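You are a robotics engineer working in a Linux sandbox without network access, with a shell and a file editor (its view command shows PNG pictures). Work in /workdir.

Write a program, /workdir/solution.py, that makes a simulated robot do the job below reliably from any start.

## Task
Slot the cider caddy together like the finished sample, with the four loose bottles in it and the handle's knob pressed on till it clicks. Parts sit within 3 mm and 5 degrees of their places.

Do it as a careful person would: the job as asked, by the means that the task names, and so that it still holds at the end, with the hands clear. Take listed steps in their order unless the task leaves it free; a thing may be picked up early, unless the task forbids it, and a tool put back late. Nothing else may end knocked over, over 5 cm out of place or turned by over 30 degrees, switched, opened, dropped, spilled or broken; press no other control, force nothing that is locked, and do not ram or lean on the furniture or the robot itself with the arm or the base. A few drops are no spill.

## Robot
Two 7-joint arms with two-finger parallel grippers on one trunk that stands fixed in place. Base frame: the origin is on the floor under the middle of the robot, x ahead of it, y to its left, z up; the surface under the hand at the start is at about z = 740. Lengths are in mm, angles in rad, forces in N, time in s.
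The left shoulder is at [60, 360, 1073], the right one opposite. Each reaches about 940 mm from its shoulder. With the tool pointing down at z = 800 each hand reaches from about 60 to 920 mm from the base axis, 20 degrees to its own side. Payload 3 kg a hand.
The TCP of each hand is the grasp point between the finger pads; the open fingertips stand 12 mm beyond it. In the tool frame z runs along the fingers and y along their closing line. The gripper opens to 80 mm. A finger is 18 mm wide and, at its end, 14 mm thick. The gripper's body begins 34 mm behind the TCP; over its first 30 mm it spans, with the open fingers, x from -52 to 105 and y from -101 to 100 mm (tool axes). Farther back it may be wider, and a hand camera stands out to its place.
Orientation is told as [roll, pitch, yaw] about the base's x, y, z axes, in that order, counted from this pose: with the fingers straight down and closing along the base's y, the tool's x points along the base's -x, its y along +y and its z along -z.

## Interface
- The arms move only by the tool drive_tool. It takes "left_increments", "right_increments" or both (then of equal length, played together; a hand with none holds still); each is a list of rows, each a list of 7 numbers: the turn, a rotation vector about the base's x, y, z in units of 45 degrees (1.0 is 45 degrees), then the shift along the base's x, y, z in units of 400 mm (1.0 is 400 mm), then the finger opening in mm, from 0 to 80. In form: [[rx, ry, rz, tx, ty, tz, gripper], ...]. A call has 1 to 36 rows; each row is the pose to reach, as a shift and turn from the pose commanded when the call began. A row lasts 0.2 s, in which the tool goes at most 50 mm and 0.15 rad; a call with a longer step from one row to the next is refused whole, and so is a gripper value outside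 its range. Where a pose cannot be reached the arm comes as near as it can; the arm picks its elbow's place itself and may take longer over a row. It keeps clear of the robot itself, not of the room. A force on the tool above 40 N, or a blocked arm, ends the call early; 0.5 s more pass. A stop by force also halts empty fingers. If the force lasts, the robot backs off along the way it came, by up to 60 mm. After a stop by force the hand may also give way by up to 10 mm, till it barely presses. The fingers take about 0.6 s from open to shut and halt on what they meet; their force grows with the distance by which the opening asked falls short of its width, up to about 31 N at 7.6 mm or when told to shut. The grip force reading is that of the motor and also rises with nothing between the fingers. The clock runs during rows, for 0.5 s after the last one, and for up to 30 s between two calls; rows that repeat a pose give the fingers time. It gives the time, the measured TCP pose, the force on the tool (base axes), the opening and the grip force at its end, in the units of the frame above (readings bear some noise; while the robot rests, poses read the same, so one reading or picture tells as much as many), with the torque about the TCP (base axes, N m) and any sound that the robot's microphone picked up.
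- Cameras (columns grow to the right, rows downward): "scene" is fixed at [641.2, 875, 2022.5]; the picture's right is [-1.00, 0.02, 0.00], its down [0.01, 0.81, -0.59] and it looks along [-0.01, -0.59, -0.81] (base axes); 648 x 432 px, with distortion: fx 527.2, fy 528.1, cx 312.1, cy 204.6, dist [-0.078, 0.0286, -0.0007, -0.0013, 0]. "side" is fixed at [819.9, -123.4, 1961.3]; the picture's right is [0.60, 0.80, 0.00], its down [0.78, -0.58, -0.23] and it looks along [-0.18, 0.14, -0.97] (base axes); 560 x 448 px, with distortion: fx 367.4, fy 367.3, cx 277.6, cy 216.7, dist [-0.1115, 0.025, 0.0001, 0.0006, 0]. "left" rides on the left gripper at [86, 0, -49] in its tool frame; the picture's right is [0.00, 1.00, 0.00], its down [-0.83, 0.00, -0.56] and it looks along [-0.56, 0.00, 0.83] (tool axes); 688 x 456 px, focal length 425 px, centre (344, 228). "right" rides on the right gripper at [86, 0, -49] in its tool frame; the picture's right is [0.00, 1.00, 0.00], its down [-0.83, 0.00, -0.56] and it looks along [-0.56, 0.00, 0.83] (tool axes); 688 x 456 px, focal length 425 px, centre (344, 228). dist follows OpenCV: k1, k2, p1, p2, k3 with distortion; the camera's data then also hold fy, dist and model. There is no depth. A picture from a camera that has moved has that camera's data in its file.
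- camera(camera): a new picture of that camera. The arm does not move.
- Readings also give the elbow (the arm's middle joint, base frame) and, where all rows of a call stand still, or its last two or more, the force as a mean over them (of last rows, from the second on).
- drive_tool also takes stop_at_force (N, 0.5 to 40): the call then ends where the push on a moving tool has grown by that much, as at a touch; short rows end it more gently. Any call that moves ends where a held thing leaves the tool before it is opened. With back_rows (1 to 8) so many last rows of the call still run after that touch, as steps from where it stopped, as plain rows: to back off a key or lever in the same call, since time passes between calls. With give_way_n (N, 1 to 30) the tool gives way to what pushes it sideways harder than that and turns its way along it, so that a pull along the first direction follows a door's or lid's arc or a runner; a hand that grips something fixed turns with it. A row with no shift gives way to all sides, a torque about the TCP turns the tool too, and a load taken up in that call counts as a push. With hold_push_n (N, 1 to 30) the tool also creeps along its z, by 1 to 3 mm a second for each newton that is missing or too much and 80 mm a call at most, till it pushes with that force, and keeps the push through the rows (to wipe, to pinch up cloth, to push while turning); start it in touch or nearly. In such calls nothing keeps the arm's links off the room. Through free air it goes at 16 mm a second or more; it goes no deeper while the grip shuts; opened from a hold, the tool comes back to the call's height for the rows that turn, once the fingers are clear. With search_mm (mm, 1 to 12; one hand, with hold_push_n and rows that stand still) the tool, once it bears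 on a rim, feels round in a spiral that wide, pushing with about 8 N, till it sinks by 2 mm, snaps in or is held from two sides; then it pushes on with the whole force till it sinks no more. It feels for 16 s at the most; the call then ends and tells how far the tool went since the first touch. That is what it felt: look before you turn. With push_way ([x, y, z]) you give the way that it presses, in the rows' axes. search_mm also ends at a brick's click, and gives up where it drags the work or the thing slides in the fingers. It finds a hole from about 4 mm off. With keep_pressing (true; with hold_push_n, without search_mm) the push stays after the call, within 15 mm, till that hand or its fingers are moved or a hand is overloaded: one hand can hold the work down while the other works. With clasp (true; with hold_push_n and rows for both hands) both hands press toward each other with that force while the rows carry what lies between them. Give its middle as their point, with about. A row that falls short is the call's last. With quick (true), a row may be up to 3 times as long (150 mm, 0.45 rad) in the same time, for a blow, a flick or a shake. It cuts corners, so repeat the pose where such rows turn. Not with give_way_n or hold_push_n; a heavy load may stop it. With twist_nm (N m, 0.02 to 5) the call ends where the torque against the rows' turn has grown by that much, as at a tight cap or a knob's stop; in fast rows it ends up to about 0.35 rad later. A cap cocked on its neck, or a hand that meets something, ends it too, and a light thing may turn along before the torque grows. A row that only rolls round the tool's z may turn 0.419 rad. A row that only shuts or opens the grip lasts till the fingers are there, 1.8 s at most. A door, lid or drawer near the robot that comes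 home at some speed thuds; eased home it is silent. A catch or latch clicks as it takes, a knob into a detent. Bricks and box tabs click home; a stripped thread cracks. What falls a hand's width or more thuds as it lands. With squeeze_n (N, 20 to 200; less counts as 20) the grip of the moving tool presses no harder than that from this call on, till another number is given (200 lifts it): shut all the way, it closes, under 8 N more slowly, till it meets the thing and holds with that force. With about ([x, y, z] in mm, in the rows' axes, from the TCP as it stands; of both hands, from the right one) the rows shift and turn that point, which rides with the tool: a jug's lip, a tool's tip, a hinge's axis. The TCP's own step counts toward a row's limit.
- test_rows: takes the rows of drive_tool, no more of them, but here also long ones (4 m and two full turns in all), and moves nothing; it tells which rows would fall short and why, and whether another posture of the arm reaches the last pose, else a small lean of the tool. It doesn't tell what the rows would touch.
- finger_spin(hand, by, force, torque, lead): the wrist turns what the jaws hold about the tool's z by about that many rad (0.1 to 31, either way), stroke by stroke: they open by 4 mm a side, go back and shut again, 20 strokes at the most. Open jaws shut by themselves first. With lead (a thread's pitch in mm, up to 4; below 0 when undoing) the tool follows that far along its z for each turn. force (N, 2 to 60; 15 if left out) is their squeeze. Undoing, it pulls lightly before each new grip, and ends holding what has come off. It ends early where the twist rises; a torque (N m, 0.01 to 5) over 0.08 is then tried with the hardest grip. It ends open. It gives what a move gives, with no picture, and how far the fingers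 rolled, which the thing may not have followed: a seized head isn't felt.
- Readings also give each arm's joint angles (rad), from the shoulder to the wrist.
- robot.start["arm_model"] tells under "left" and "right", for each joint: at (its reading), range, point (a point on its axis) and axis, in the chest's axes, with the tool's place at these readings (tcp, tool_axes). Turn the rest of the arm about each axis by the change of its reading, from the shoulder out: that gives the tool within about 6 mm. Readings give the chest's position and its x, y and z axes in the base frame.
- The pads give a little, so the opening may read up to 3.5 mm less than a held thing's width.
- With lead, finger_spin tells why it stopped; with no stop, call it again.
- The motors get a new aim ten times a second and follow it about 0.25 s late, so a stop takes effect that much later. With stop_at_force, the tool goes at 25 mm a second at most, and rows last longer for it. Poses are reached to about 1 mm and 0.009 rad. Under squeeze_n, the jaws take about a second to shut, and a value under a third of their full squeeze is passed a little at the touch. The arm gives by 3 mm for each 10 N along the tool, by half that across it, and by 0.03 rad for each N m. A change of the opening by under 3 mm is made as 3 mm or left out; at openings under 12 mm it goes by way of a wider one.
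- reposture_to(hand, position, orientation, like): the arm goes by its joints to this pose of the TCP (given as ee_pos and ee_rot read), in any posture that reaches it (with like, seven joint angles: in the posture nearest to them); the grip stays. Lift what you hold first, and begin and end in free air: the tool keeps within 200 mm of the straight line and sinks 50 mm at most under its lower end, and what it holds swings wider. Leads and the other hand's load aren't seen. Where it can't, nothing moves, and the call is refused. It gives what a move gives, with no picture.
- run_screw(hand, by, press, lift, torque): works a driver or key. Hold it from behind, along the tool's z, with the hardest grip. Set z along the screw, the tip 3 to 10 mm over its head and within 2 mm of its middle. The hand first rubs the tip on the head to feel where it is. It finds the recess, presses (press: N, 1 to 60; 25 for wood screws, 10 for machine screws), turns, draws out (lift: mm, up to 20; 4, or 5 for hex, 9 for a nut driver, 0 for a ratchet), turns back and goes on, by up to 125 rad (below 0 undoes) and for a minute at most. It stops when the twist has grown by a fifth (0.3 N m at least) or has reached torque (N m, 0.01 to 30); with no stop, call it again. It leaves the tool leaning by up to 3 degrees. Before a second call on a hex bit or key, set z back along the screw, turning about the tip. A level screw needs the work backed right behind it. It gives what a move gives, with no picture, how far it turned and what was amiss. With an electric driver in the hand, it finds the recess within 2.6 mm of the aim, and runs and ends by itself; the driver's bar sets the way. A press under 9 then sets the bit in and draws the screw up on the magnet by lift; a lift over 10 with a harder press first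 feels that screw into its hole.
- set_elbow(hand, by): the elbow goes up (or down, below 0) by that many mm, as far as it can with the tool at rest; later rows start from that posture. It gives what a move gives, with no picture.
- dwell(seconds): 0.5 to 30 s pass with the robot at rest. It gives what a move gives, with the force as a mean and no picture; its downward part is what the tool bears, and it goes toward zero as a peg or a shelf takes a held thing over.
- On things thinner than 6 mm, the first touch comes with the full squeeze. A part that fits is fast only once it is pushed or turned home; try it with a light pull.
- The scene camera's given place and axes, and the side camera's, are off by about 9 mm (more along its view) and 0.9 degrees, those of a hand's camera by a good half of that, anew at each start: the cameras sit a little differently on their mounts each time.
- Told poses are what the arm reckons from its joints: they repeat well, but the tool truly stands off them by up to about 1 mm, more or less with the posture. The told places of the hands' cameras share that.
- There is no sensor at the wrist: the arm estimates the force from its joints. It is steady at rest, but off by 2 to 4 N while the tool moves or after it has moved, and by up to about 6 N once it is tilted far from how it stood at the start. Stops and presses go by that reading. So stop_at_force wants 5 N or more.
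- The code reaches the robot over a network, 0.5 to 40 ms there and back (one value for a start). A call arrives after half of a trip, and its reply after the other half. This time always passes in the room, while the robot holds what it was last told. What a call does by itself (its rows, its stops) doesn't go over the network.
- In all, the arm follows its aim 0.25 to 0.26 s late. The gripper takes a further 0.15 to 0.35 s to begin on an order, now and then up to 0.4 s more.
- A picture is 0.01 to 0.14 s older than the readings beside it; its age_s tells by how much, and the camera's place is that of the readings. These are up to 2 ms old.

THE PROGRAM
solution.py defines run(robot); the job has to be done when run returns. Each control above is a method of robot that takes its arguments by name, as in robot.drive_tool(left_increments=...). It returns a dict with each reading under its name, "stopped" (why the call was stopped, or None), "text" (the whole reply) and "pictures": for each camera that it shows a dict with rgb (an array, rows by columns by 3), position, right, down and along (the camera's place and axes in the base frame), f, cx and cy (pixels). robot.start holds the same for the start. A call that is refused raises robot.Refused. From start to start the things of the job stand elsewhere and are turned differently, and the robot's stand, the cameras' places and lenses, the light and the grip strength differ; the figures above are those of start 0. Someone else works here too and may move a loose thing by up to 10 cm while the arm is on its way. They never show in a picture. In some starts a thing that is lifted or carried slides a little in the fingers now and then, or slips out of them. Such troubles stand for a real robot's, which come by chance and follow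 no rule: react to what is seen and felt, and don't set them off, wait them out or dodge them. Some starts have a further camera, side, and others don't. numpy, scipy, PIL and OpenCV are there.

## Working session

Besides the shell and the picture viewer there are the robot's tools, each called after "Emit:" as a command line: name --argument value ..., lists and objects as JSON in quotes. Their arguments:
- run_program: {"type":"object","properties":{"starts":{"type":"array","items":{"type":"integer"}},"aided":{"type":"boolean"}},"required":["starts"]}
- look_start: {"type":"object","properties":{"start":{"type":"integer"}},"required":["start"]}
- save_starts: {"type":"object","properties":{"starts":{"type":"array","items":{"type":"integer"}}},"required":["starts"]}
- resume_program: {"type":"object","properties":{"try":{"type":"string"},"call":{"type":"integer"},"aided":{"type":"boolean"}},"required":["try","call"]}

Start 0 reads:
time_s: 0.0
left_ee_pos: [485.0, 266.3, 1098.2]
left_ee_rot: [0.002, 0.0, -0.002]
left_force: [0.0, 0.0, 0.0]
left_ft_torque: [0.0, 0.0, 0.0]
left_width: 80.1
left_gripper_force: 0.0
left_joint angles: [0.079, -0.363, 0.127, 2.381, 0.049, 1.122, 0.175]
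left_elbow: [22.8, 351.8, 1397.0]
right_ee_pos: [514.0, -194.9, 991.7]
right_ee_rot: [0.0, 0.0, 0.002]
right_force: [0.0, 0.0, 0.0]
right_ft_torque: [0.0, 0.0, 0.0]
right_width: 80.1
right_gripper_force: 0.1
right_joint angles: [0.26, -0.087, 0.089, 2.393, 0.01, 0.836, 0.34]
right_elbow: [110.9, -339.0, 1395.1]
chest position: [-0.0, 0.0, 1073.1]
chest axes: [[1.0, 0.0004, 0.0], [-0.0004, 1.0, 0.0], [0.0, 0.0, 1.0]]
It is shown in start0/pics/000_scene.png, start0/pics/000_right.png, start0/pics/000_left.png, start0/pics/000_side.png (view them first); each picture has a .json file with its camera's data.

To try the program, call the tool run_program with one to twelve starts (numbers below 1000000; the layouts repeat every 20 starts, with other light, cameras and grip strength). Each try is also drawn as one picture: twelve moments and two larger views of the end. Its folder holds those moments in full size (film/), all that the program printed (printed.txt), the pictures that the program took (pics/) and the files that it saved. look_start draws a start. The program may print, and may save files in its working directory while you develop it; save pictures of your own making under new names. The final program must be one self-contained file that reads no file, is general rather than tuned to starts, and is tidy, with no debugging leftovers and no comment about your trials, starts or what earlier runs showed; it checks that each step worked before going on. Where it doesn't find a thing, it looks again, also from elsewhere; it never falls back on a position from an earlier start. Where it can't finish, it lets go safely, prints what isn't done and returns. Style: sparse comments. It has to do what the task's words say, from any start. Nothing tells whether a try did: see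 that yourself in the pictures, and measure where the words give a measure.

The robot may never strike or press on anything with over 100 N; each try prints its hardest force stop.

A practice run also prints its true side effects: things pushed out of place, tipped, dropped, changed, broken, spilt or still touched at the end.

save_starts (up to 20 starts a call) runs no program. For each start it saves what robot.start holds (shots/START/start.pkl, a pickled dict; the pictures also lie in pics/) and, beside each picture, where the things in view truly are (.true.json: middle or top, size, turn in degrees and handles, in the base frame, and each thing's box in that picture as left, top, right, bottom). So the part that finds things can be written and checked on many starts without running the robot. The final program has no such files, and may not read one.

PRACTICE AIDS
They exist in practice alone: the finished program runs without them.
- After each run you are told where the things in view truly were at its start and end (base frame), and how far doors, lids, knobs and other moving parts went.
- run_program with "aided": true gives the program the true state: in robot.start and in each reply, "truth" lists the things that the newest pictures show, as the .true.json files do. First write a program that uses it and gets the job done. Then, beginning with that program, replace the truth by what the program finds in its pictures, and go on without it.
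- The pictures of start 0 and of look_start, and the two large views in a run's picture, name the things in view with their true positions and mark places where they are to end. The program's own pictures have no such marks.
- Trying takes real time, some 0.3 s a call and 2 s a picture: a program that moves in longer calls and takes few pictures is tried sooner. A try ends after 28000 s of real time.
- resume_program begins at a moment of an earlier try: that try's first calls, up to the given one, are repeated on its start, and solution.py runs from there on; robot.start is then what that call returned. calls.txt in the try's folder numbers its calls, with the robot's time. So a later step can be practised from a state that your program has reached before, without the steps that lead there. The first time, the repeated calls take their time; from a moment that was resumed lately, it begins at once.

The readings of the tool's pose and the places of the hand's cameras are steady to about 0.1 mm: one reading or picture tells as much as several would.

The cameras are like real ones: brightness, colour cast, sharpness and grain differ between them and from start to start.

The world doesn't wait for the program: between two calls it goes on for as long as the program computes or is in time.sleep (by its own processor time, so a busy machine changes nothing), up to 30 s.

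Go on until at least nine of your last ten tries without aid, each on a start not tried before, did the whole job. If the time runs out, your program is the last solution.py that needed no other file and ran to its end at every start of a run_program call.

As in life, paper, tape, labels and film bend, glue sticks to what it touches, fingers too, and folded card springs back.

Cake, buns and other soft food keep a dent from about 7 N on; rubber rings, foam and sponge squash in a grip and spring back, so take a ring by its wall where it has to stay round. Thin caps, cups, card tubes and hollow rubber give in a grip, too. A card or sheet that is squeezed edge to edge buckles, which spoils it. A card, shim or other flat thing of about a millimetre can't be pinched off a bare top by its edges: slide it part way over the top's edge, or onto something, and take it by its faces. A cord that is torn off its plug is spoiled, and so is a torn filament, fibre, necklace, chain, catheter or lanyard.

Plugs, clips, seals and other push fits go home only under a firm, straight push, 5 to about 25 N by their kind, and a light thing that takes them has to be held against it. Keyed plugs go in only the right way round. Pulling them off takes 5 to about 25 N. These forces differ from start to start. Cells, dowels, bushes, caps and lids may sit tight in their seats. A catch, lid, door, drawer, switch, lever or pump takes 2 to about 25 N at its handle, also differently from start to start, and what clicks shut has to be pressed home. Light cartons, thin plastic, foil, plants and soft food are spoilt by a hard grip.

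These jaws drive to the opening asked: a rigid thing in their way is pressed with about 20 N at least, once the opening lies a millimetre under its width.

```bash
cd /workdir; ls -laR . | head -50; for f in start0/pics/*.json; do echo $f; cat $f; echo; done; nproc; free -g; python3 -c "import sys, numpy, scipy, cv2, PIL; print(sys.version, numpy.__version__, scipy.__version__, cv2.__version__, PIL.__version__)"; pip list 2>/dev/null
```

```text
.:
total 16
drwxr-xr-x  4 agent agent 4096 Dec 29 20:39 .
drwxr-xr-x 22 root  root  4096 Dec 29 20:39 ..
drwxr-xr-x  2 agent agent 4096 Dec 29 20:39 pics
drwxr-xr-x  3 agent agent 4096 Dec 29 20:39 start0

./pics:
total 8
drwxr-xr-x 2 agent agent 4096 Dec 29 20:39 .
drwxr-xr-x 4 agent agent 4096 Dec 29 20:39 ..

./start0:
total 12
drwxr-xr-x 3 agent agent 4096 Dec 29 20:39 .
drwxr-xr-x 4 agent agent 4096 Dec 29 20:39 ..
drwxr-xr-x 2 agent agent 4096 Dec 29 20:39 pics

./start0/pics:
total 1720
drwxr-xr-x 2 agent agent   4096 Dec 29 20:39 .
drwxr-xr-x 3 agent agent   4096 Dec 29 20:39 ..
-rw-r--r-- 1 agent agent    191 Jan  1  1970 000_left.json
-rw-r--r-- 1 agent agent 459370 Jan  1  1970 000_left.png
-rw-r--r-- 1 agent agent    196 Jan  1  1970 000_right.json
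-rw-r--r-- 1 agent agent 452270 Jan  1  1970 000_right.png
-rw-r--r-- 1 agent agent    273 Jan  1  1970 000_scene.json
-rw-r--r-- 1 agent agent 416271 Jan  1  1970 000_scene.png
-rw-r--r-- 1 agent agent    273 Jan  1  1970 000_side.json
-rw-r--r-- 1 agent agent 401049 Jan  1  1970 000_side.png
start0/pics/000_left.json
{"position": [399.1, 266.4, 1146.1], "right": [0.0003, 1.0, -0.0005], "down": [0.8271, 0.0, 0.5621], "along": [0.5621, -0.0005, -0.8271], "f": 424.6, "cx": 344.0, "cy": 228.0, "age_s": 0.045}
start0/pics/000_right.json
{"position": [429.1, -195.2, 1039.9], "right": [-0.0019, 1.0, -0.0014], "down": [0.8269, 0.0023, 0.5624], "along": [0.5624, -0.0001, -0.8269], "f": 424.6, "cx": 344.0, "cy": 228.0, "age_s": 0.028}
start0/pics/000_scene.json
{"position": [641.2, 875.0, 2022.5], "right": [-0.9999, 0.0151, 0.0], "down": [0.0122, 0.8095, -0.587], "along": [-0.0088, -0.5869, -0.8096], "f": 527.2, "cx": 312.1, "cy": 204.6, "fy": 528.1, "dist": [-0.078, 0.0286, -0.0007, -0.0013, 0], "model": "radial", "age_s": 0.07}
start0/pics/000_side.json
{"position": [819.9, -123.4, 1961.3], "right": [0.5998, 0.8001, 0.0], "down": [0.7787, -0.5838, -0.2296], "along": [-0.1837, 0.1377, -0.9733], "f": 367.4, "cx": 277.6, "cy": 216.7, "fy": 367.3, "dist": [-0.1115, 0.025, 0.0001, 0.0006, 0], "model": "radial", "age_s": 0.087}
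2
               total        used        free      shared  buff/cache   available
Mem:               3           0           3           0           0           3
Swap:              0           0           0
3.13.15 (main, Aug  5 2026, 12:25:43) [GCC 15.3.0] 2.3.5 1.16.1 4.12.0 12.3.0
```

View /workdir/start0/pics/000_scene.png

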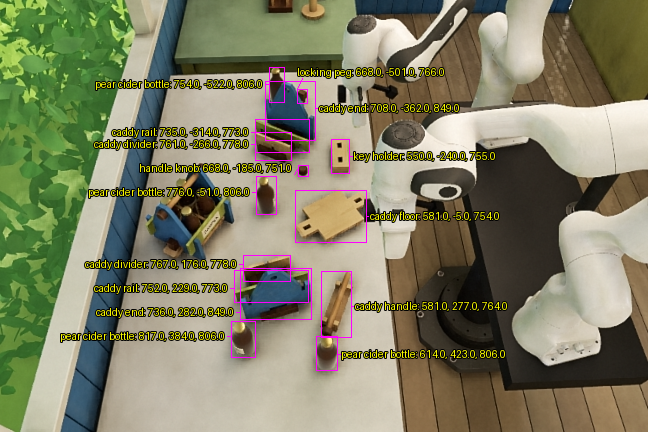

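View /workdir/start0/pics/000_right.png

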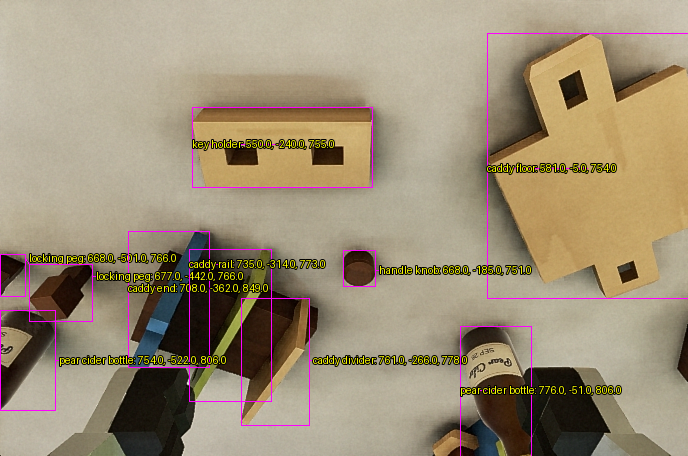

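View /workdir/start0/pics/000_left.png

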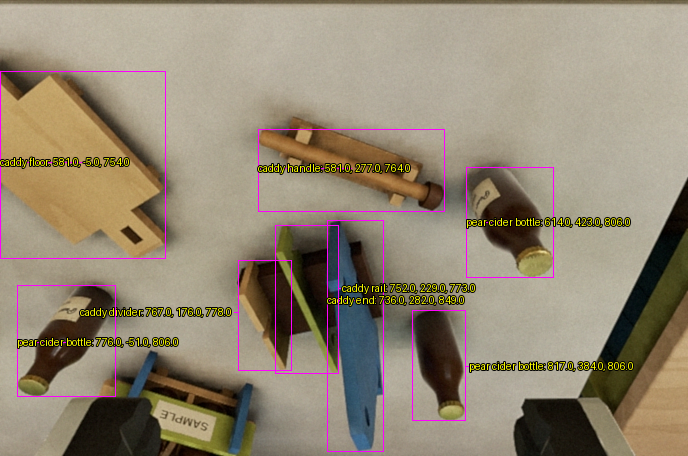

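View /workdir/start0/pics/000_side.png

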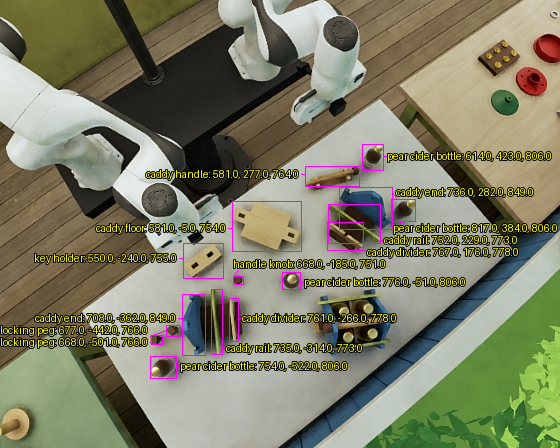

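Emit:
save_starts --starts '[0,1,2,3,4,5,6,7,8,9,10,11,12,13,14,15,16,17,18,19]'

```text
shots/0: start.pkl, pics/000_scene.true.json, pics/000_right.true.json, pics/000_left.true.json, pics/000_side.true.json
shots/1: start.pkl, pics/000_scene.true.json, pics/000_right.true.json, pics/000_left.true.json, pics/000_side.true.json
shots/2: start.pkl, pics/000_scene.true.json, pics/000_right.true.json, pics/000_left.true.json, pics/000_side.true.json
shots/3: start.pkl, pics/000_scene.true.json, pics/000_right.true.json, pics/000_left.true.json, pics/000_side.true.json
shots/4: start.pkl, pics/000_scene.true.json, pics/000_right.true.json, pics/000_left.true.json, pics/000_side.true.json
shots/5: start.pkl, pics/000_scene.true.json, pics/000_right.true.json, pics/000_left.true.json, pics/000_side.true.json
shots/6: start.pkl, pics/000_scene.true.json, pics/000_right.true.json, pics/000_left.true.json, pics/000_side.true.json
shots/7: start.pkl, pics/000_scene.true.json, pics/000_right.true.json, pics/000_left.true.json, pics/000_side.true.json
shots/8: start.pkl, pics/000_scene.true.json, pics/000_right.true.json, pics/000_left.true.json, pics/000_side.true.json
shots/9: start.pkl, pics/000_scene.true.json, pics/000_right.true.json, pics/000_left.true.json, pics/000_side.true.json
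shots/10: start.pkl, pics/000_scene.true.json, pics/000_right.true.json, pics/000_left.true.json, pics/000_side.true.json
shots/11: start.pkl, pics/000_scene.true.json, pics/000_right.true.json, pics/000_left.true.json, pics/000_side.true.json
shots/12: start.pkl, pics/000_scene.true.json, pics/000_right.true.json, pics/000_left.true.json, pics/000_side.true.json
shots/13: start.pkl, pics/000_scene.true.json, pics/000_right.true.json, pics/000_left.true.json, pics/000_side.true.json
shots/14: start.pkl, pics/000_scene.true.json, pics/000_right.true.json, pics/000_left.true.json, pics/000_side.true.json
shots/15: start.pkl, pics/000_scene.true.json, pics/000_right.true.json, pics/000_left.true.json, pics/000_side.true.json
shots/16: start.pkl, pics/000_scene.true.json, pics/000_right.true.json, pics/000_left.true.json, pics/000_side.true.json
shots/17: start.pkl, pics/000_scene.true.json, pics/000_right.true.json, pics/000_left.true.json, pics/000_side.true.json
shots/18: start.pkl, pics/000_scene.true.json, pics/000_right.true.json, pics/000_left.true.json, pics/000_side.true.json
shots/19: start.pkl, pics/000_scene.true.json, pics/000_right.true.json, pics/000_left.true.json, pics/000_side.true.json
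```

```bash
cd /workdir; ls -R shots/0; cat shots/0/pics/000_scene.true.json; echo; cat shots/0/pics/000_left.true.json; echo; python3 -c "
import pickle
s=pickle.load(open('shots/0/start.pkl','rb'))
for k,v in s.items():
    if k=='pictures':
        for c,p in v.items(): print(c,{a:(b if a!='rgb' else b.shape) for a,b in p.items()})
    else: print(k,repr(v))
"
```

```text
shots/0:
pics
start.pkl

shots/0/pics:
000_left.json
000_left.png
000_left.true.json
000_right.json
000_right.png
000_right.true.json
000_scene.json
000_scene.png
000_scene.true.json
000_side.json
000_side.png
000_side.true.json
{"time_s": 0.0, "things": [{"name": "caddy floor", "centre": [581.0, -5.0, 754.0], "size": [232.0, 128.0, 28.0], "yaw": 31.0, "tilt": 0, "foot_top_z": [740.0, 768.0], "box": [295, 190, 366, 242]}, {"name": "caddy divider", "centre": [767.0, 176.0, 778.0], "size": [126.0, 8.0, 60.0], "yaw": 16.0, "tilt": 0, "foot_top_z": [748.0, 808.0], "box": [243, 255, 290, 281]}, {"name": "caddy divider", "centre": [761.0, -266.0, 778.0], "size": [126.0, 8.0, 60.0], "yaw": -29.0, "tilt": 180, "foot_top_z": [748.0, 808.0], "box": [255, 132, 291, 160]}, {"name": "caddy end", "centre": [736.0, 282.0, 849.0], "size": [176.0, 12.0, 202.0], "yaw": 16.0, "tilt": 0, "foot_top_z": [748.0, 950.0], "box": [240, 268, 311, 319]}, {"name": "locking peg", "centre": [668.0, -501.0, 766.0], "size": [26.0, 20.0, 52.0], "yaw": 144.0, "tilt": 0, "foot_top_z": [740.0, 792.0], "box": [297, 89, 307, 103]}, {"name": "caddy rail", "centre": [752.0, 229.0, 773.0], "size": [196.0, 8.0, 50.0], "yaw": 16.0, "tilt": 0, "foot_top_z": [748.0, 798.0], "box": [234, 270, 308, 302]}, {"name": "caddy end", "centre": [708.0, -362.0, 849.0], "size": [176.0, 12.0, 202.0], "yaw": -29.0, "tilt": 0, "foot_top_z": [748.0, 950.0], "box":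 [265, 81, 315, 140]}, {"name": "locking peg", "centre": [677.0, -442.0, 766.0], "size": [26.0, 20.0, 52.0], "yaw": 10.0, "tilt": 0, "foot_top_z": [740.0, 792.0]}, {"name": "caddy rail", "centre": [735.0, -314.0, 773.0], "size": [196.0, 8.0, 50.0], "yaw": -29.0, "tilt": 0, "foot_top_z": [748.0, 798.0], "box": [255, 119, 309, 152]}, {"name": "pear cider bottle", "centre": [614.0, 423.0, 806.0], "size": [52.0, 52.0, 132.0], "yaw": 5.0, "tilt": 0, "foot_top_z": [740.0, 872.0], "box": [316, 336, 337, 370]}, {"name": "pear cider bottle", "centre": [817.0, 384.0, 806.0], "size": [52.0, 52.0, 132.0], "yaw": 116.0, "tilt": 0, "foot_top_z": [740.0, 872.0], "box": [231, 321, 255, 357]}, {"name": "pear cider bottle", "centre": [754.0, -522.0, 806.0], "size": [52.0, 52.0, 132.0], "yaw": -82.0, "tilt": 0, "foot_top_z": [740.0, 872.0], "box": [269, 67, 284, 102]}, {"name": "pear cider bottle", "centre": [776.0, -51.0, 806.0], "size": [52.0, 52.0, 132.0], "yaw": -56.0, "tilt": 0, "foot_top_z": [740.0, 872.0], "box": [256, 176, 276, 214]}, {"name": "caddy handle", "centre": [581.0, 277.0, 764.0], "size": [28.0, 28.0, 187.0], "yaw": -21.0, "tilt": 90, "foot_top_z": [748.0, 780.0], "box": [321, 271, 351, 337]}, {"name": "handle knob", "centre": [668.0, -185.0, 751.0], "size": [28.0, 28.0, 21.0], "yaw": -102.0, "tilt": 0, "foot_top_z": [740.0, 761.0], "box": [298, 165, 308, 176]}, {"name": "key holder", "centre": [550.0, -240.0, 755.0], "size": [120.0, 50.0, 30.0], "yaw": -90.0, "tilt": 0, "foot_top_z": [740.0, 770.0], "box": [331, 139, 349, 173]}]}
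{"time_s": 0.0, "things": [{"name": "caddy floor", "centre": [581.0, -5.0, 754.0], "size": [232.0, 128.0, 28.0], "yaw": 31.0, "tilt": 0, "foot_top_z": [740.0, 768.0], "box": [0, 71, 165, 258]}, {"name": "caddy divider", "centre": [767.0, 176.0, 778.0], "size": [126.0, 8.0, 60.0], "yaw": 16.0, "tilt": 0, "foot_top_z": [748.0, 808.0], "box": [238, 260, 291, 370]}, {"name": "caddy divider", "centre": [761.0, -266.0, 778.0], "size": [126.0, 8.0, 60.0], "yaw": -29.0, "tilt": 180, "foot_top_z": [748.0, 808.0]}, {"name": "caddy end", "centre": [736.0, 282.0, 849.0], "size": [176.0, 12.0, 202.0], "yaw": 16.0, "tilt": 0, "foot_top_z": [748.0, 950.0], "box": [327, 220, 383, 451]}, {"name": "locking peg", "centre": [668.0, -501.0, 766.0], "size": [26.0, 20.0, 52.0], "yaw": 144.0, "tilt": 0, "foot_top_z": [740.0, 792.0]}, {"name": "caddy rail", "centre": [752.0, 229.0, 773.0], "size": [196.0, 8.0, 50.0], "yaw": 16.0, "tilt": 0, "foot_top_z": [748.0, 798.0], "box": [275, 225, 338, 373]}, {"name": "caddy end", "centre": [708.0, -362.0, 849.0], "size": [176.0, 12.0, 202.0], "yaw": -29.0, "tilt": 0, "foot_top_z": [748.0, 950.0]}, {"name": "locking peg", "centre": [677.0, -442.0, 766.0], "size": [26.0, 20.0, 52.0], "yaw": 10.0, "tilt": 0, "foot_top_z": [740.0, 792.0]}, {"name": "caddy rail", "centre": [735.0, -314.0, 773.0], "size": [196.0, 8.0, 50.0], "yaw": -29.0, "tilt": 0, "foot_top_z": [748.0, 798.0]}, {"name": "pear cider bottle", "centre": [614.0, 423.0, 806.0], "size": [52.0, 52.0, 132.0], "yaw": 5.0, "tilt": 0, "foot_top_z": [740.0, 872.0], "box": [466, 167, 553, 277]}, {"name": "pear cider bottle", "centre": [817.0, 384.0, 806.0], "size": [52.0, 52.0, 132.0], "yaw": 116.0, "tilt": 0, "foot_top_z": [740.0, 872.0], "box": [412, 310, 465, 420]}, {"name": "pear cider bottle", "centre":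 [754.0, -522.0, 806.0], "size": [52.0, 52.0, 132.0], "yaw": -82.0, "tilt": 0, "foot_top_z": [740.0, 872.0]}, {"name": "pear cider bottle", "centre": [776.0, -51.0, 806.0], "size": [52.0, 52.0, 132.0], "yaw": -56.0, "tilt": 0, "foot_top_z": [740.0, 872.0], "box": [17, 285, 115, 396]}, {"name": "caddy handle", "centre": [581.0, 277.0, 764.0], "size": [28.0, 28.0, 187.0], "yaw": -21.0, "tilt": 90, "foot_top_z": [748.0, 780.0], "box": [258, 129, 444, 211]}, {"name": "handle knob", "centre": [668.0, -185.0, 751.0], "size": [28.0, 28.0, 21.0], "yaw": -102.0, "tilt": 0, "foot_top_z": [740.0, 761.0]}, {"name": "key holder", "centre": [550.0, -240.0, 755.0], "size": [120.0, 50.0, 30.0], "yaw": -90.0, "tilt": 0, "foot_top_z": [740.0, 770.0]}]}
stopped None
text 'time_s: 0.0\nleft_ee_pos: [485.0, 266.3, 1098.2]\nleft_ee_rot: [0.002, 0.0, -0.002]\nleft_force: [0.0, 0.0, 0.0]\nleft_ft_torque: [0.0, 0.0, 0.0]\nleft_width: 80.1\nleft_gripper_force: 0.0\nleft_joint angles: [0.079, -0.363, 0.127, 2.381, 0.049, 1.122, 0.175]\nleft_elbow: [22.8, 351.8, 1397.0]\nright_ee_pos: [514.0, -194.9, 991.7]\nright_ee_rot: [0.0, 0.0, 0.002]\nright_force: [0.0, 0.0, 0.0]\nright_ft_torque: [0.0, 0.0, 0.0]\nright_width: 80.1\nright_gripper_force: 0.1\nright_joint angles: [0.26, -0.087, 0.089, 2.393, 0.01, 0.836, 0.34]\nright_elbow: [110.9, -339.0, 1395.1]\nchest position: [-0.0, 0.0, 1073.1]\nchest axes: [[1.0, 0.0004, 0.0], [-0.0004, 1.0, 0.0], [0.0, 0.0, 1.0]]'
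time_s 0.0
left_ee_pos [485.0, 266.3, 1098.2]
left_ee_rot [0.002, 0.0, -0.002]
left_force [0.0, 0.0, 0.0]
left_ft_torque [0.0, 0.0, 0.0]
left_width 80.1
left_gripper_force 0.0
left_joint angles [0.079, -0.363, 0.127, 2.381, 0.049, 1.122, 0.175]
left_elbow [22.8, 351.8, 1397.0]
right_ee_pos [514.0, -194.9, 991.7]
right_ee_rot [0.0, 0.0, 0.002]
right_force [0.0, 0.0, 0.0]
right_ft_torque [0.0, 0.0, 0.0]
right_width 80.1
right_gripper_force 0.1
right_joint angles [0.26, -0.087, 0.089, 2.393, 0.01, 0.836, 0.34]
right_elbow [110.9, -339.0, 1395.1]
chest position [-0.0, 0.0, 1073.1]
chest axes [[1.0, 0.0004, 0.0], [-0.0004, 1.0, 0.0], [0.0, 0.0, 1.0]]
scene {'position': array([ 641.2,  875. , 2022.5]), 'right': array([-0.9999,  0.0151,  0.    ]), 'down': array([ 0.0122,  0.8095, -0.587 ]), 'along': array([-0.0088, -0.5869, -0.8096]), 'f': 527.2, 'cx': 312.1, 'cy': 204.6, 'fy': 528.1, 'dist': array([-0.078 ,  0.0286, -0.0007, -0.0013,  0.    ]), 'model': 'radial', 'age_s': 0.07, 'rgb': (432, 648, 3)}
right {'position': array([ 429.1, -195.2, 1039.9]), 'right': array([-0.0019,  1.    , -0.0014]), 'down': array([0.8269, 0.0023, 0.5624]), 'along': array([ 5.624e-01, -1.000e-04, -8.269e-01]), 'f': 424.6, 'cx': 344.0, 'cy': 228.0, 'age_s': 0.028, 'rgb': (456, 688, 3)}
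left {'position': array([ 399.1,  266.4, 1146.1]), 'right': array([ 3.e-04,  1.e+00, -5.e-04]), 'down': array([0.8271, 0.    , 0.5621]), 'along': array([ 5.621e-01, -5.000e-04, -8.271e-01]), 'f': 424.6, 'cx': 344.0, 'cy': 228.0, 'age_s': 0.045, 'rgb': (456, 688, 3)}
side {'position': array([ 819.9, -123.4, 1961.3]), 'right': array([0.5998, 0.8001, 0.    ]), 'down': array([ 0.7787, -0.5838, -0.2296]), 'along': array([-0.1837,  0.1377, -0.9733]), 'f': 367.4, 'cx': 277.6, 'cy': 216.7, 'fy': 367.3, 'dist': array([-1.115e-01,  2.500e-02,  1.000e-04,  6.000e-04,  0.000e+00]), 'model': 'radial', 'age_s': 0.087, 'rgb': (448, 560, 3)}
arm_model {'left': {'at': [0.07819, -0.36303, 0.12828, 2.38028, 0.04939, 1.1226, 0.17488], 'range': [[-2.86234, 2.86234], [-1.72788, 1.72788], [-2.86234, 2.86234], [0.10472, 3.03687], [-2.86234, 2.86234], [-0.57596, 3.12414], [-3.64774, 2.07694]], 'point': [[60.0, 360.0, 0.0], [60.0, 360.0, 0.0], [-51.9, 368.8, 295.4], [23.6, 352.3, 324.5], [398.7, 281.2, 232.1], [398.7, 281.2, 232.1], [485.3, 265.9, 125.1]], 'axis': [[0.0, 0.0, -1.0], [0.0781, 0.9969, 0.0], [0.354, -0.0277, -0.9348], [0.1967, 0.9794, 0.0454], [-0.8871, 0.158, 0.4337], [0.1758, 0.9844, 0.001], [0.0003, -0.001, 1.0]], 'slides': [False, False, False, False, False, False, False], 'tcp': [485.2, 266.0, 25.1], 'tool_axes': [[-1.0, 0.0019, 0.0003], [0.0019, 1.0, 0.001], [-0.0003, 0.001, -1.0]]}, 'right': {'at': [0.25936, -0.08727, 0.08866, 2.39267, 0.01047, 0.83531, 0.34016], 'range': [[-2.86234, 2.86234], [-1.72788, 1.72788], [-2.86234, 2.86234], [0.10472, 3.03687], [-2.86234, 2.86234], [-0.57596, 3.12414], [-3.64774, 2.07694]], 'point': [[60.0, -360.0, 0.0], [60.0, -360.0, 0.0], [33.4, -367.1, 314.8], [110.7, -339.0, 322.0], [431.0, -224.5, 125.6], [431.0, -224.5, 125.6], [514.0, -195.1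, 18.7]], 'axis': [[0.0, 0.0, 1.0], [-0.2565, 0.9665, 0.0], [-0.0842, -0.0223, 0.9962], [-0.3407, 0.9401, -0.0077], [0.6992, 0.2479, -0.6706], [-0.3341, 0.9425, 0.0001], [0.0004, 0.0002, -1.0]], 'slides': [False, False, False, False, False, False, False], 'tcp': [514.0, -195.1, -81.3], 'tool_axes': [[-1.0, -0.0005, -0.0004], [-0.0005, 1.0, 0.0002], [0.0004, 0.0002, -1.0]]}}
```

```bash
cd /workdir; cat > tl.py <<'E'
import json,sys,pickle
for s in range(20):
    t=json.load(open(f'shots/{s}/pics/000_scene.true.json'))['things']
    st=pickle.load(open(f'shots/{s}/start.pkl','rb'))
    print('START',s,list(st['pictures']),st['left_ee_pos'],st['right_ee_pos'],st['chest position'], st['pictures']['scene']['position'], st['pictures']['scene']['rgb'].shape)
    for x in t: print('   ',x['name'],x['centre'],x['size'],x['yaw'],x['tilt'],x['foot_top_z'])
E
python3 tl.py | head -150
```

```text
START 0 ['scene', 'right', 'left', 'side'] [485.0, 266.3, 1098.2] [514.0, -194.9, 991.7] [-0.0, 0.0, 1073.1] [ 641.2  875.  2022.5] (432, 648, 3)
    caddy floor [581.0, -5.0, 754.0] [232.0, 128.0, 28.0] 31.0 0 [740.0, 768.0]
    caddy divider [767.0, 176.0, 778.0] [126.0, 8.0, 60.0] 16.0 0 [748.0, 808.0]
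    caddy divider [761.0, -266.0, 778.0] [126.0, 8.0, 60.0] -29.0 180 [748.0, 808.0]
    caddy end [736.0, 282.0, 849.0] [176.0, 12.0, 202.0] 16.0 0 [748.0, 950.0]
    locking peg [668.0, -501.0, 766.0] [26.0, 20.0, 52.0] 144.0 0 [740.0, 792.0]
    caddy rail [752.0, 229.0, 773.0] [196.0, 8.0, 50.0] 16.0 0 [748.0, 798.0]
    caddy end [708.0, -362.0, 849.0] [176.0, 12.0, 202.0] -29.0 0 [748.0, 950.0]
    locking peg [677.0, -442.0, 766.0] [26.0, 20.0, 52.0] 10.0 0 [740.0, 792.0]
    caddy rail [735.0, -314.0, 773.0] [196.0, 8.0, 50.0] -29.0 0 [748.0, 798.0]
    pear cider bottle [614.0, 423.0, 806.0] [52.0, 52.0, 132.0] 5.0 0 [740.0, 872.0]
    pear cider bottle [817.0, 384.0, 806.0] [52.0, 52.0, 132.0] 116.0 0 [740.0, 872.0]
    pear cider bottle [754.0, -522.0, 806.0] [52.0, 52.0, 132.0] -82.0 0 [740.0, 872.0]
    pear cider bottle [776.0, -51.0, 806.0] [52.0, 52.0, 132.0] -56.0 0 [740.0, 872.0]
    caddy handle [581.0, 277.0, 764.0] [28.0, 28.0, 187.0] -21.0 90 [748.0, 780.0]
    handle knob [668.0, -185.0, 751.0] [28.0, 28.0, 21.0] -102.0 0 [740.0, 761.0]
    key holder [550.0, -240.0, 755.0] [120.0, 50.0, 30.0] -90.0 0 [740.0, 770.0]
START 1 ['scene', 'right', 'left', 'side'] [422.5, 348.3, 1048.0] [621.1, -129.8, 1030.7] [-0.1, -0.0, 1073.0] [ -47.7 -116.6 1612.6] (432, 648, 3)
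    caddy floor [689.0, 175.0, 754.0] [232.0, 128.0, 28.0] -91.0 0 [740.0, 768.0]
    caddy divider [722.0, 349.0, 778.0] [126.0, 8.0, 60.0] -27.0 0 [748.0, 808.0]
    caddy divider [656.0, -102.0, 778.0] [126.0, 8.0, 60.0] 14.0 180 [748.0, 808.0]
    caddy end [772.0, 447.0, 849.0] [176.0, 12.0, 202.0] -27.0 0 [748.0, 950.0]
    locking peg [652.0, -305.0, 766.0] [26.0, 20.0, 52.0] 25.0 0 [740.0, 792.0]
    caddy rail [747.0, 398.0, 773.0] [196.0, 8.0, 50.0] -27.0 0 [748.0, 798.0]
    caddy end [682.0, -208.0, 849.0] [176.0, 12.0, 202.0] 14.0 0 [748.0, 950.0]
    locking peg [646.0, 23.0, 766.0] [26.0, 20.0, 52.0] -97.0 0 [740.0, 792.0]
    caddy rail [669.0, -155.0, 773.0] [196.0, 8.0, 50.0] 14.0 0 [748.0, 798.0]
    pear cider bottle [809.0, 587.0, 806.0] [52.0, 52.0, 132.0] 87.0 0 [740.0, 872.0]
    pear cider bottle [716.0, 594.0, 806.0] [52.0, 52.0, 132.0] 49.0 0 [740.0, 872.0]
    pear cider bottle [732.0, -361.0, 806.0] [52.0, 52.0, 132.0] -143.0 0 [740.0, 872.0]
    pear cider bottle [812.0, -73.0, 806.0] [52.0, 52.0, 132.0] -110.0 0 [740.0, 872.0]
    caddy handle [482.0, 370.0, 764.0] [28.0, 28.0, 187.0] 20.0 90 [748.0, 780.0]
    handle knob [451.0, 88.0, 751.0] [28.0, 28.0, 21.0] -176.0 0 [740.0, 761.0]
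    grooved holder [669.0, -155.0, 754.0] [150.0, 100.0, 28.0] -76.0 0 [740.0, 768.0]
START 2 ['scene', 'right', 'left', 'side'] [549.6, 158.9, 1009.5] [624.9, -296.5, 1036.9] [0.1, -0.1, 1072.9] [ 657.3  711.9 1524.3] (432, 648, 3)
    caddy floor [592.0, -71.0, 754.0] [232.0, 128.0, 28.0] 166.0 0 [740.0, 768.0]
    caddy divider [787.0, 191.0, 778.0] [126.0, 8.0, 60.0] -35.0 0 [748.0, 808.0]
    caddy divider [682.0, -216.0, 778.0] [126.0, 8.0, 60.0] 14.0 180 [748.0, 808.0]
    caddy end [851.0, 281.0, 849.0] [176.0, 12.0, 202.0] -35.0 0 [748.0, 950.0]
    locking peg [641.0, 51.0, 766.0] [26.0, 20.0, 52.0] -52.0 0 [740.0, 792.0]
    caddy rail [819.0, 236.0, 773.0] [196.0, 8.0, 50.0] -35.0 0 [748.0, 798.0]
    caddy end [709.0, -323.0, 849.0] [176.0, 12.0, 202.0] 14.0 0 [748.0, 950.0]
    locking peg [538.0, -399.0, 766.0] [26.0, 20.0, 52.0] -143.0 0 [740.0, 792.0]
    caddy rail [695.0, -270.0, 773.0] [196.0, 8.0, 50.0] 14.0 0 [748.0, 798.0]
    pear cider bottle [627.0, 310.0, 806.0] [52.0, 52.0, 132.0] 176.0 0 [740.0, 872.0]
    pear cider bottle [705.0, 414.0, 806.0] [52.0, 52.0, 132.0] 24.0 0 [740.0, 872.0]
    pear cider bottle [724.0, -536.0, 806.0] [52.0, 52.0, 132.0] -177.0 0 [740.0, 872.0]
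    pear cider bottle [673.0, -442.0, 806.0] [52.0, 52.0, 132.0] 127.0 0 [740.0, 872.0]
    caddy handle [511.0, 247.0, 764.0] [28.0, 28.0, 187.0] 4.0 90 [748.0, 780.0]
    handle knob [540.0, -523.0, 751.0] [28.0, 28.0, 21.0] 34.0 0 [740.0, 761.0]
    handle rest [512.0, 247.0, 752.0] [140.0, 44.0, 25.0] -86.0 0 [740.0, 765.0]
START 3 ['scene', 'right', 'left', 'side'] [623.0, 230.2, 1003.2] [528.4, -232.4, 1049.1] [-0.1, -0.1, 1073.0] [  20.1 -685.1 1432.3] (432, 648, 3)
    caddy floor [514.0, -80.0, 754.0] [232.0, 128.0, 28.0] 8.0 0 [740.0, 768.0]
    caddy divider [647.0, 211.0, 778.0] [126.0, 8.0, 60.0] -33.0 0 [748.0, 808.0]
    caddy divider [659.0, -211.0, 778.0] [126.0, 8.0, 60.0] 2.0 180 [748.0, 808.0]
    caddy end [707.0, 303.0, 849.0] [176.0, 12.0, 202.0] -33.0 0 [748.0, 950.0]
    locking peg [574.0, 51.0, 766.0] [26.0, 20.0, 52.0] -7.0 0 [740.0, 792.0]
    caddy rail [677.0, 257.0, 773.0] [196.0, 8.0, 50.0] -33.0 0 [748.0, 798.0]
    caddy end [663.0, -321.0, 849.0] [176.0, 12.0, 202.0] 2.0 0 [748.0, 950.0]
    locking peg [449.0, -380.0, 766.0] [26.0, 20.0, 52.0] -131.0 0 [740.0, 792.0]
    caddy rail [661.0, -266.0, 773.0] [196.0, 8.0, 50.0] 2.0 0 [748.0, 798.0]
    pear cider bottle [744.0, 450.0, 806.0] [52.0, 52.0, 132.0] 153.0 0 [740.0, 872.0]
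    pear cider bottle [509.0, 380.0, 806.0] [52.0, 52.0, 132.0] 147.0 0 [740.0, 872.0]
    pear cider bottle [727.0, -406.0, 806.0] [52.0, 52.0, 132.0] -161.0 0 [740.0, 872.0]
    pear cider bottle [573.0, -420.0, 806.0] [52.0, 52.0, 132.0] -114.0 0 [740.0, 872.0]
    caddy handle [485.0, 117.0, 764.0] [28.0, 28.0, 187.0] 14.0 90 [748.0, 780.0]
    handle knob [666.0, -517.0, 751.0] [28.0, 28.0, 21.0] 42.0 0 [740.0, 761.0]
    grooved holder [677.0, 257.0, 754.0] [150.0, 100.0, 28.0] -123.0 0 [740.0, 768.0]
START 4 ['scene', 'right', 'left', 'side'] [474.6, 215.1, 1054.2] [523.1, -137.2, 1045.1] [0.1, 0.1, 1073.2] [ 127.2 -628.7 1425.1] (432, 648, 3)
    caddy floor [553.0, 45.0, 754.0] [232.0, 128.0, 28.0] 149.0 0 [740.0, 768.0]
    caddy divider [780.0, 243.0, 778.0] [126.0, 8.0, 60.0] 39.0 0 [748.0, 808.0]
    caddy divider [645.0, -133.0, 778.0] [126.0, 8.0, 60.0] 28.0 180 [748.0, 808.0]
    caddy end [711.0, 329.0, 849.0] [176.0, 12.0, 202.0] 39.0 0 [748.0, 950.0]
    locking peg [417.0, -170.0, 766.0] [26.0, 20.0, 52.0] -74.0 0 [740.0, 792.0]
    caddy rail [745.0, 286.0, 773.0] [196.0, 8.0, 50.0] 39.0 0 [748.0, 798.0]
    caddy end [697.0, -231.0, 849.0] [176.0, 12.0, 202.0] 28.0 0 [748.0, 950.0]
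    locking peg [552.0, -118.0, 766.0] [26.0, 20.0, 52.0] -108.0 0 [740.0, 792.0]
    caddy rail [671.0, -182.0, 773.0] [196.0, 8.0, 50.0] 28.0 0 [748.0, 798.0]
    pear cider bottle [564.0, 444.0, 806.0] [52.0, 52.0, 132.0] -107.0 0 [740.0, 872.0]
    pear cider bottle [763.0, 524.0, 806.0] [52.0, 52.0, 132.0] -10.0 0 [740.0, 872.0]
    pear cider bottle [645.0, -389.0, 806.0] [52.0, 52.0, 132.0] -23.0 0 [740.0, 872.0]
    pear cider bottle [848.0, -350.0, 806.0] [52.0, 52.0, 132.0] 97.0 0 [740.0, 872.0]
    caddy handle [496.0, 289.0, 764.0] [28.0, 28.0, 187.0] -8.0 90 [748.0, 780.0]
    handle knob [775.0, -360.0, 751.0] [28.0, 28.0, 21.0] -149.0 0 [740.0, 761.0]
    key holder [500.0, -190.0, 755.0] [120.0, 50.0, 30.0] -90.0 0 [740.0, 770.0]
START 5 ['scene', 'right', 'left', 'side'] [503.7, 223.5, 1006.6] [561.4, -256.8, 1061.5] [-0.0, -0.1, 1072.9] [ 828.6  610.4 1685.2] (432, 648, 3)
    caddy floor [584.0, -97.0, 754.0] [232.0, 128.0, 28.0] -9.0 0 [740.0, 768.0]
    caddy divider [698.0, 128.0, 778.0] [126.0, 8.0, 60.0] 1.0 0 [748.0, 808.0]
    caddy divider [653.0, -280.0, 778.0] [126.0, 8.0, 60.0] -5.0 180 [748.0, 808.0]
    caddy end [696.0, 238.0, 849.0] [176.0, 12.0, 202.0] 1.0 0 [748.0, 950.0]
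    locking peg [495.0, -423.0, 766.0] [26.0, 20.0, 52.0] -156.0 0 [740.0, 792.0]
    caddy rail [697.0, 183.0, 773.0] [196.0, 8.0, 50.0] 1.0 0 [748.0, 798.0]
    caddy end [643.0, -390.0, 849.0] [176.0, 12.0, 202.0] -5.0 0 [748.0, 950.0]
    locking peg [841.0, -283.0, 766.0] [26.0, 20.0, 52.0] -2.0 0 [740.0, 792.0]
    caddy rail [648.0, -335.0, 773.0] [196.0, 8.0, 50.0] -5.0 0 [748.0, 798.0]
    pear cider bottle [738.0, 357.0, 806.0] [52.0, 52.0, 132.0] -39.0 0 [740.0, 872.0]
    pear cider bottle [504.0, 346.0, 806.0] [52.0, 52.0, 132.0] 114.0 0 [740.0, 872.0]
    pear cider bottle [617.0, -517.0, 806.0] [52.0, 52.0, 132.0] 73.0 0 [740.0, 872.0]
    pear cider bottle [406.0, -211.0, 806.0] [52.0, 52.0, 132.0] -25.0 0 [740.0, 872.0]
    caddy handle [478.0, 107.0, 764.0] [28.0, 28.0, 187.0] 1.0 90 [748.0, 780.0]
    handle knob [736.0, -470.0, 751.0] [28.0, 28.0, 21.0] 18.0 0 [740.0, 761.0]
    handle rest [479.0, 106.0, 752.0] [140.0, 44.0, 25.0] -89.0 0 [740.0, 765.0]
START 6 ['scene', 'right', 'left', 'side'] [493.3, 315.8, 1002.4] [586.0, -141.8, 995.2] [0.1, -0.0, 1073.2] [1368.6  124.6 1989.8] (432, 648, 3)
    caddy floor [574.0, 65.0, 754.0] [232.0, 128.0, 28.0] 170.0 0 [740.0, 768.0]
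    caddy divider [775.0, 297.0, 778.0] [126.0, 8.0, 60.0] 21.0 0 [748.0, 808.0]
    caddy divider [648.0, -129.0, 778.0] [126.0, 8.0, 60.0] 4.0 180 [748.0, 808.0]
    caddy end [737.0, 400.0, 849.0] [176.0, 12.0, 202.0] 21.0 0 [748.0, 950.0]
    locking peg [573.0, -54.0, 766.0] [26.0, 20.0, 52.0] 29.0 0 [740.0, 792.0]
    caddy rail [756.0, 348.0, 773.0] [196.0, 8.0, 50.0] 21.0 0 [748.0, 798.0]
    caddy end [656.0, -239.0, 849.0] [176.0, 12.0, 202.0] 4.0 0 [748.0, 950.0]
    locking peg [477.0, -250.0, 766.0] [26.0, 20.0, 52.0] -54.0 0 [740.0, 792.0]
    caddy rail [652.0, -184.0, 773.0] [196.0, 8.0, 50.0] 4.0 0 [748.0, 798.0]
    pear cider bottle [865.0, 516.0, 806.0] [52.0, 52.0, 132.0] 77.0 0 [740.0, 872.0]
    pear cider bottle [537.0, 550.0, 806.0] [52.0, 52.0, 132.0] 155.0 0 [740.0, 872.0]
    pear cider bottle [721.0, -352.0, 806.0] [52.0, 52.0, 132.0] -18.0 0 [740.0, 872.0]
    pear cider bottle [430.0, -69.0, 806.0] [52.0, 52.0, 132.0] 20.0 0 [740.0, 872.0]
    caddy handle [503.0, 308.0, 764.0] [28.0, 28.0, 187.0] 2.0 90 [748.0, 780.0]
    handle knob [510.0, -328.0, 751.0] [28.0, 28.0, 21.0] -62.0 0 [740.0, 761.0]
    grooved holder [652.0, -184.0, 754.0] [150.0, 100.0, 28.0] -86.0 0 [740.0, 768.0]
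START 7 ['scene', 'right', 'left', 'side'] [597.5, 160.1, 1073.4] [518.5, -201.0, 1024.2] [-0.0, -0.2, 1073.1] [1335.  -159.1 1510.7] (432, 648, 3)
    caddy floor [576.0, -80.0, 754.0] [232.0, 128.0, 28.0] -44.0 0 [740.0, 768.0]
    caddy divider [714.0, 115.0, 778.0] [126.0, 8.0, 60.0] 26.0 0 [748.0, 808.0]
    caddy divider [665.0, -275.0, 778.0] [126.0, 8.0, 60.0] 0.0 180 [748.0, 808.0]
    caddy end [665.0, 214.0, 849.0] [176.0, 12.0, 202.0] 26.0 0 [748.0, 950.0]
    locking peg [412.0, -40.0, 766.0] [26.0, 20.0, 52.0] -34.0 0 [740.0, 792.0]
    caddy rail [689.0, 164.0, 773.0] [196.0, 8.0, 50.0] 26.0 0 [748.0, 798.0]
    caddy end [665.0, -385.0, 849.0] [176.0, 12.0, 202.0] 0.0 0 [748.0, 950.0]
    locking peg [440.0, -363.0, 766.0] [26.0, 20.0, 52.0] -84.0 0 [740.0, 792.0]
    caddy rail [665.0, -330.0, 773.0] [196.0, 8.0, 50.0] 0.0 0 [748.0, 798.0]
    pear cider bottle [659.0, 372.0, 806.0] [52.0, 52.0, 132.0] -127.0 0 [740.0, 872.0]
    pear cider bottle [558.0, 355.0, 806.0] [52.0, 52.0, 132.0] -47.0 0 [740.0, 872.0]
    pear cider bottle [624.0, -456.0, 806.0] [52.0, 52.0, 132.0] -112.0 0 [740.0, 872.0]
    pear cider bottle [851.0, -268.0, 806.0] [52.0, 52.0, 132.0] -163.0 0 [740.0, 872.0]
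    caddy handle [470.0, 193.0, 764.0] [28.0, 28.0, 187.0] -1.0 90 [748.0, 780.0]
    handle knob [559.0, -241.0, 751.0] [28.0, 28.0, 21.0] -127.0 0 [740.0, 761.0]
    key holder [500.0, -290.0, 755.0] [120.0, 50.0, 30.0] -90.0 0 [740.0, 770.0]
START 8 ['scene', 'right', 'left', 'side'] [508.3, 306.5, 1091.2] [561.9, -244.2, 1099.9] [-0.2, -0.2, 1073.2] [ 700.3  854.9 1510.9] (432, 648, 3)
    caddy floor [698.0, 58.0, 754.0] [232.0, 128.0, 28.0] 83.0 0 [740.0, 768.0]
    caddy divider [843.0, 256.0, 778.0] [126.0, 8.0, 60.0] 0.0 0 [748.0, 808.0]
    caddy divider [755.0, -135.0, 778.0] [126.0, 8.0, 60.0] -9.0 180 [748.0, 808.0]
    caddy end [843.0, 366.0, 849.0] [176.0, 12.0, 202.0] 0.0 0 [748.0, 950.0]
    locking peg [541.0, -190.0, 766.0] [26.0, 20.0, 52.0] 90.0 0 [740.0, 792.0]
    caddy rail [843.0, 311.0, 773.0] [196.0, 8.0, 50.0] 0.0 0 [748.0, 798.0]
    caddy end [738.0, -244.0, 849.0] [176.0, 12.0, 202.0] -9.0 0 [748.0, 950.0]
    locking peg [938.0, -344.0, 766.0] [26.0, 20.0, 52.0] 120.0 0 [740.0, 792.0]
    caddy rail [747.0, -189.0, 773.0] [196.0, 8.0, 50.0] -9.0 0 [748.0, 798.0]
    pear cider bottle [909.0, 456.0, 806.0] [52.0, 52.0, 132.0] 178.0 0 [740.0, 872.0]
    pear cider bottle [731.0, 556.0, 806.0] [52.0, 52.0, 132.0] 15.0 0 [740.0, 872.0]
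    pear cider bottle [806.0, -344.0, 806.0] [52.0, 52.0, 132.0] -2.0 0 [740.0, 872.0]
    pear cider bottle [702.0, -438.0, 806.0] [52.0, 52.0, 132.0] 109.0 0 [740.0, 872.0]Traceback (most recent call last):
  File "/workdir/tl.py", line 6, in <module>
    for x in t: print('   ',x['name'],x['centre'],x['size'],x['yaw'],x['tilt'],x['foot_top_z'])
                ~~~~~^^^^^^^^^^^^^^^^^^^^^^^^^^^^^^^^^^^^^^^^^^^^^^^^^^^^^^^^^^^^^^^^^^^^^^^^^^
BrokenPipeError: [Errno 32] Broken pipe
```

```bash
cd /workdir; mkdir -p v; cat > mont.py <<'E'
import sys,cv2,numpy as np
def mont(files,out,cols=2,scale=1.0):
    ims=[cv2.imread(f) for f in files]
    ims=[cv2.resize(i,None,fx=scale,fy=scale,interpolation=cv2.INTER_CUBIC) for i in ims]
    h=max(i.shape[0] for i in ims); w=max(i.shape[1] for i in ims)
    rows=(len(ims)+cols-1)//cols
    M=np.zeros((rows*h,cols*w,3),np.uint8)
    for k,i in enumerate(ims):
        M[k//cols*h:k//cols*h+i.shape[0],k%cols*w:k%cols*w+i.shape[1]]=i
        cv2.putText(M,files[k].split('/')[-1][:-4],(k%cols*w+4,k//cols*h+14),0,0.45,(255,0,255),1)
    cv2.imwrite(out,M)
if __name__=='__main__':
    mont(sys.argv[4:],sys.argv[1],int(sys.argv[2]),float(sys.argv[3]))
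E
python3 mont.py v/a.png 3 1 shots/{0,1,2,3,4,5}/pics/000_scene.png; python3 mont.py v/b.png 2 1.3 shots/{0,1}/pics/000_{right,left}.png
```

```text
(no output)
```

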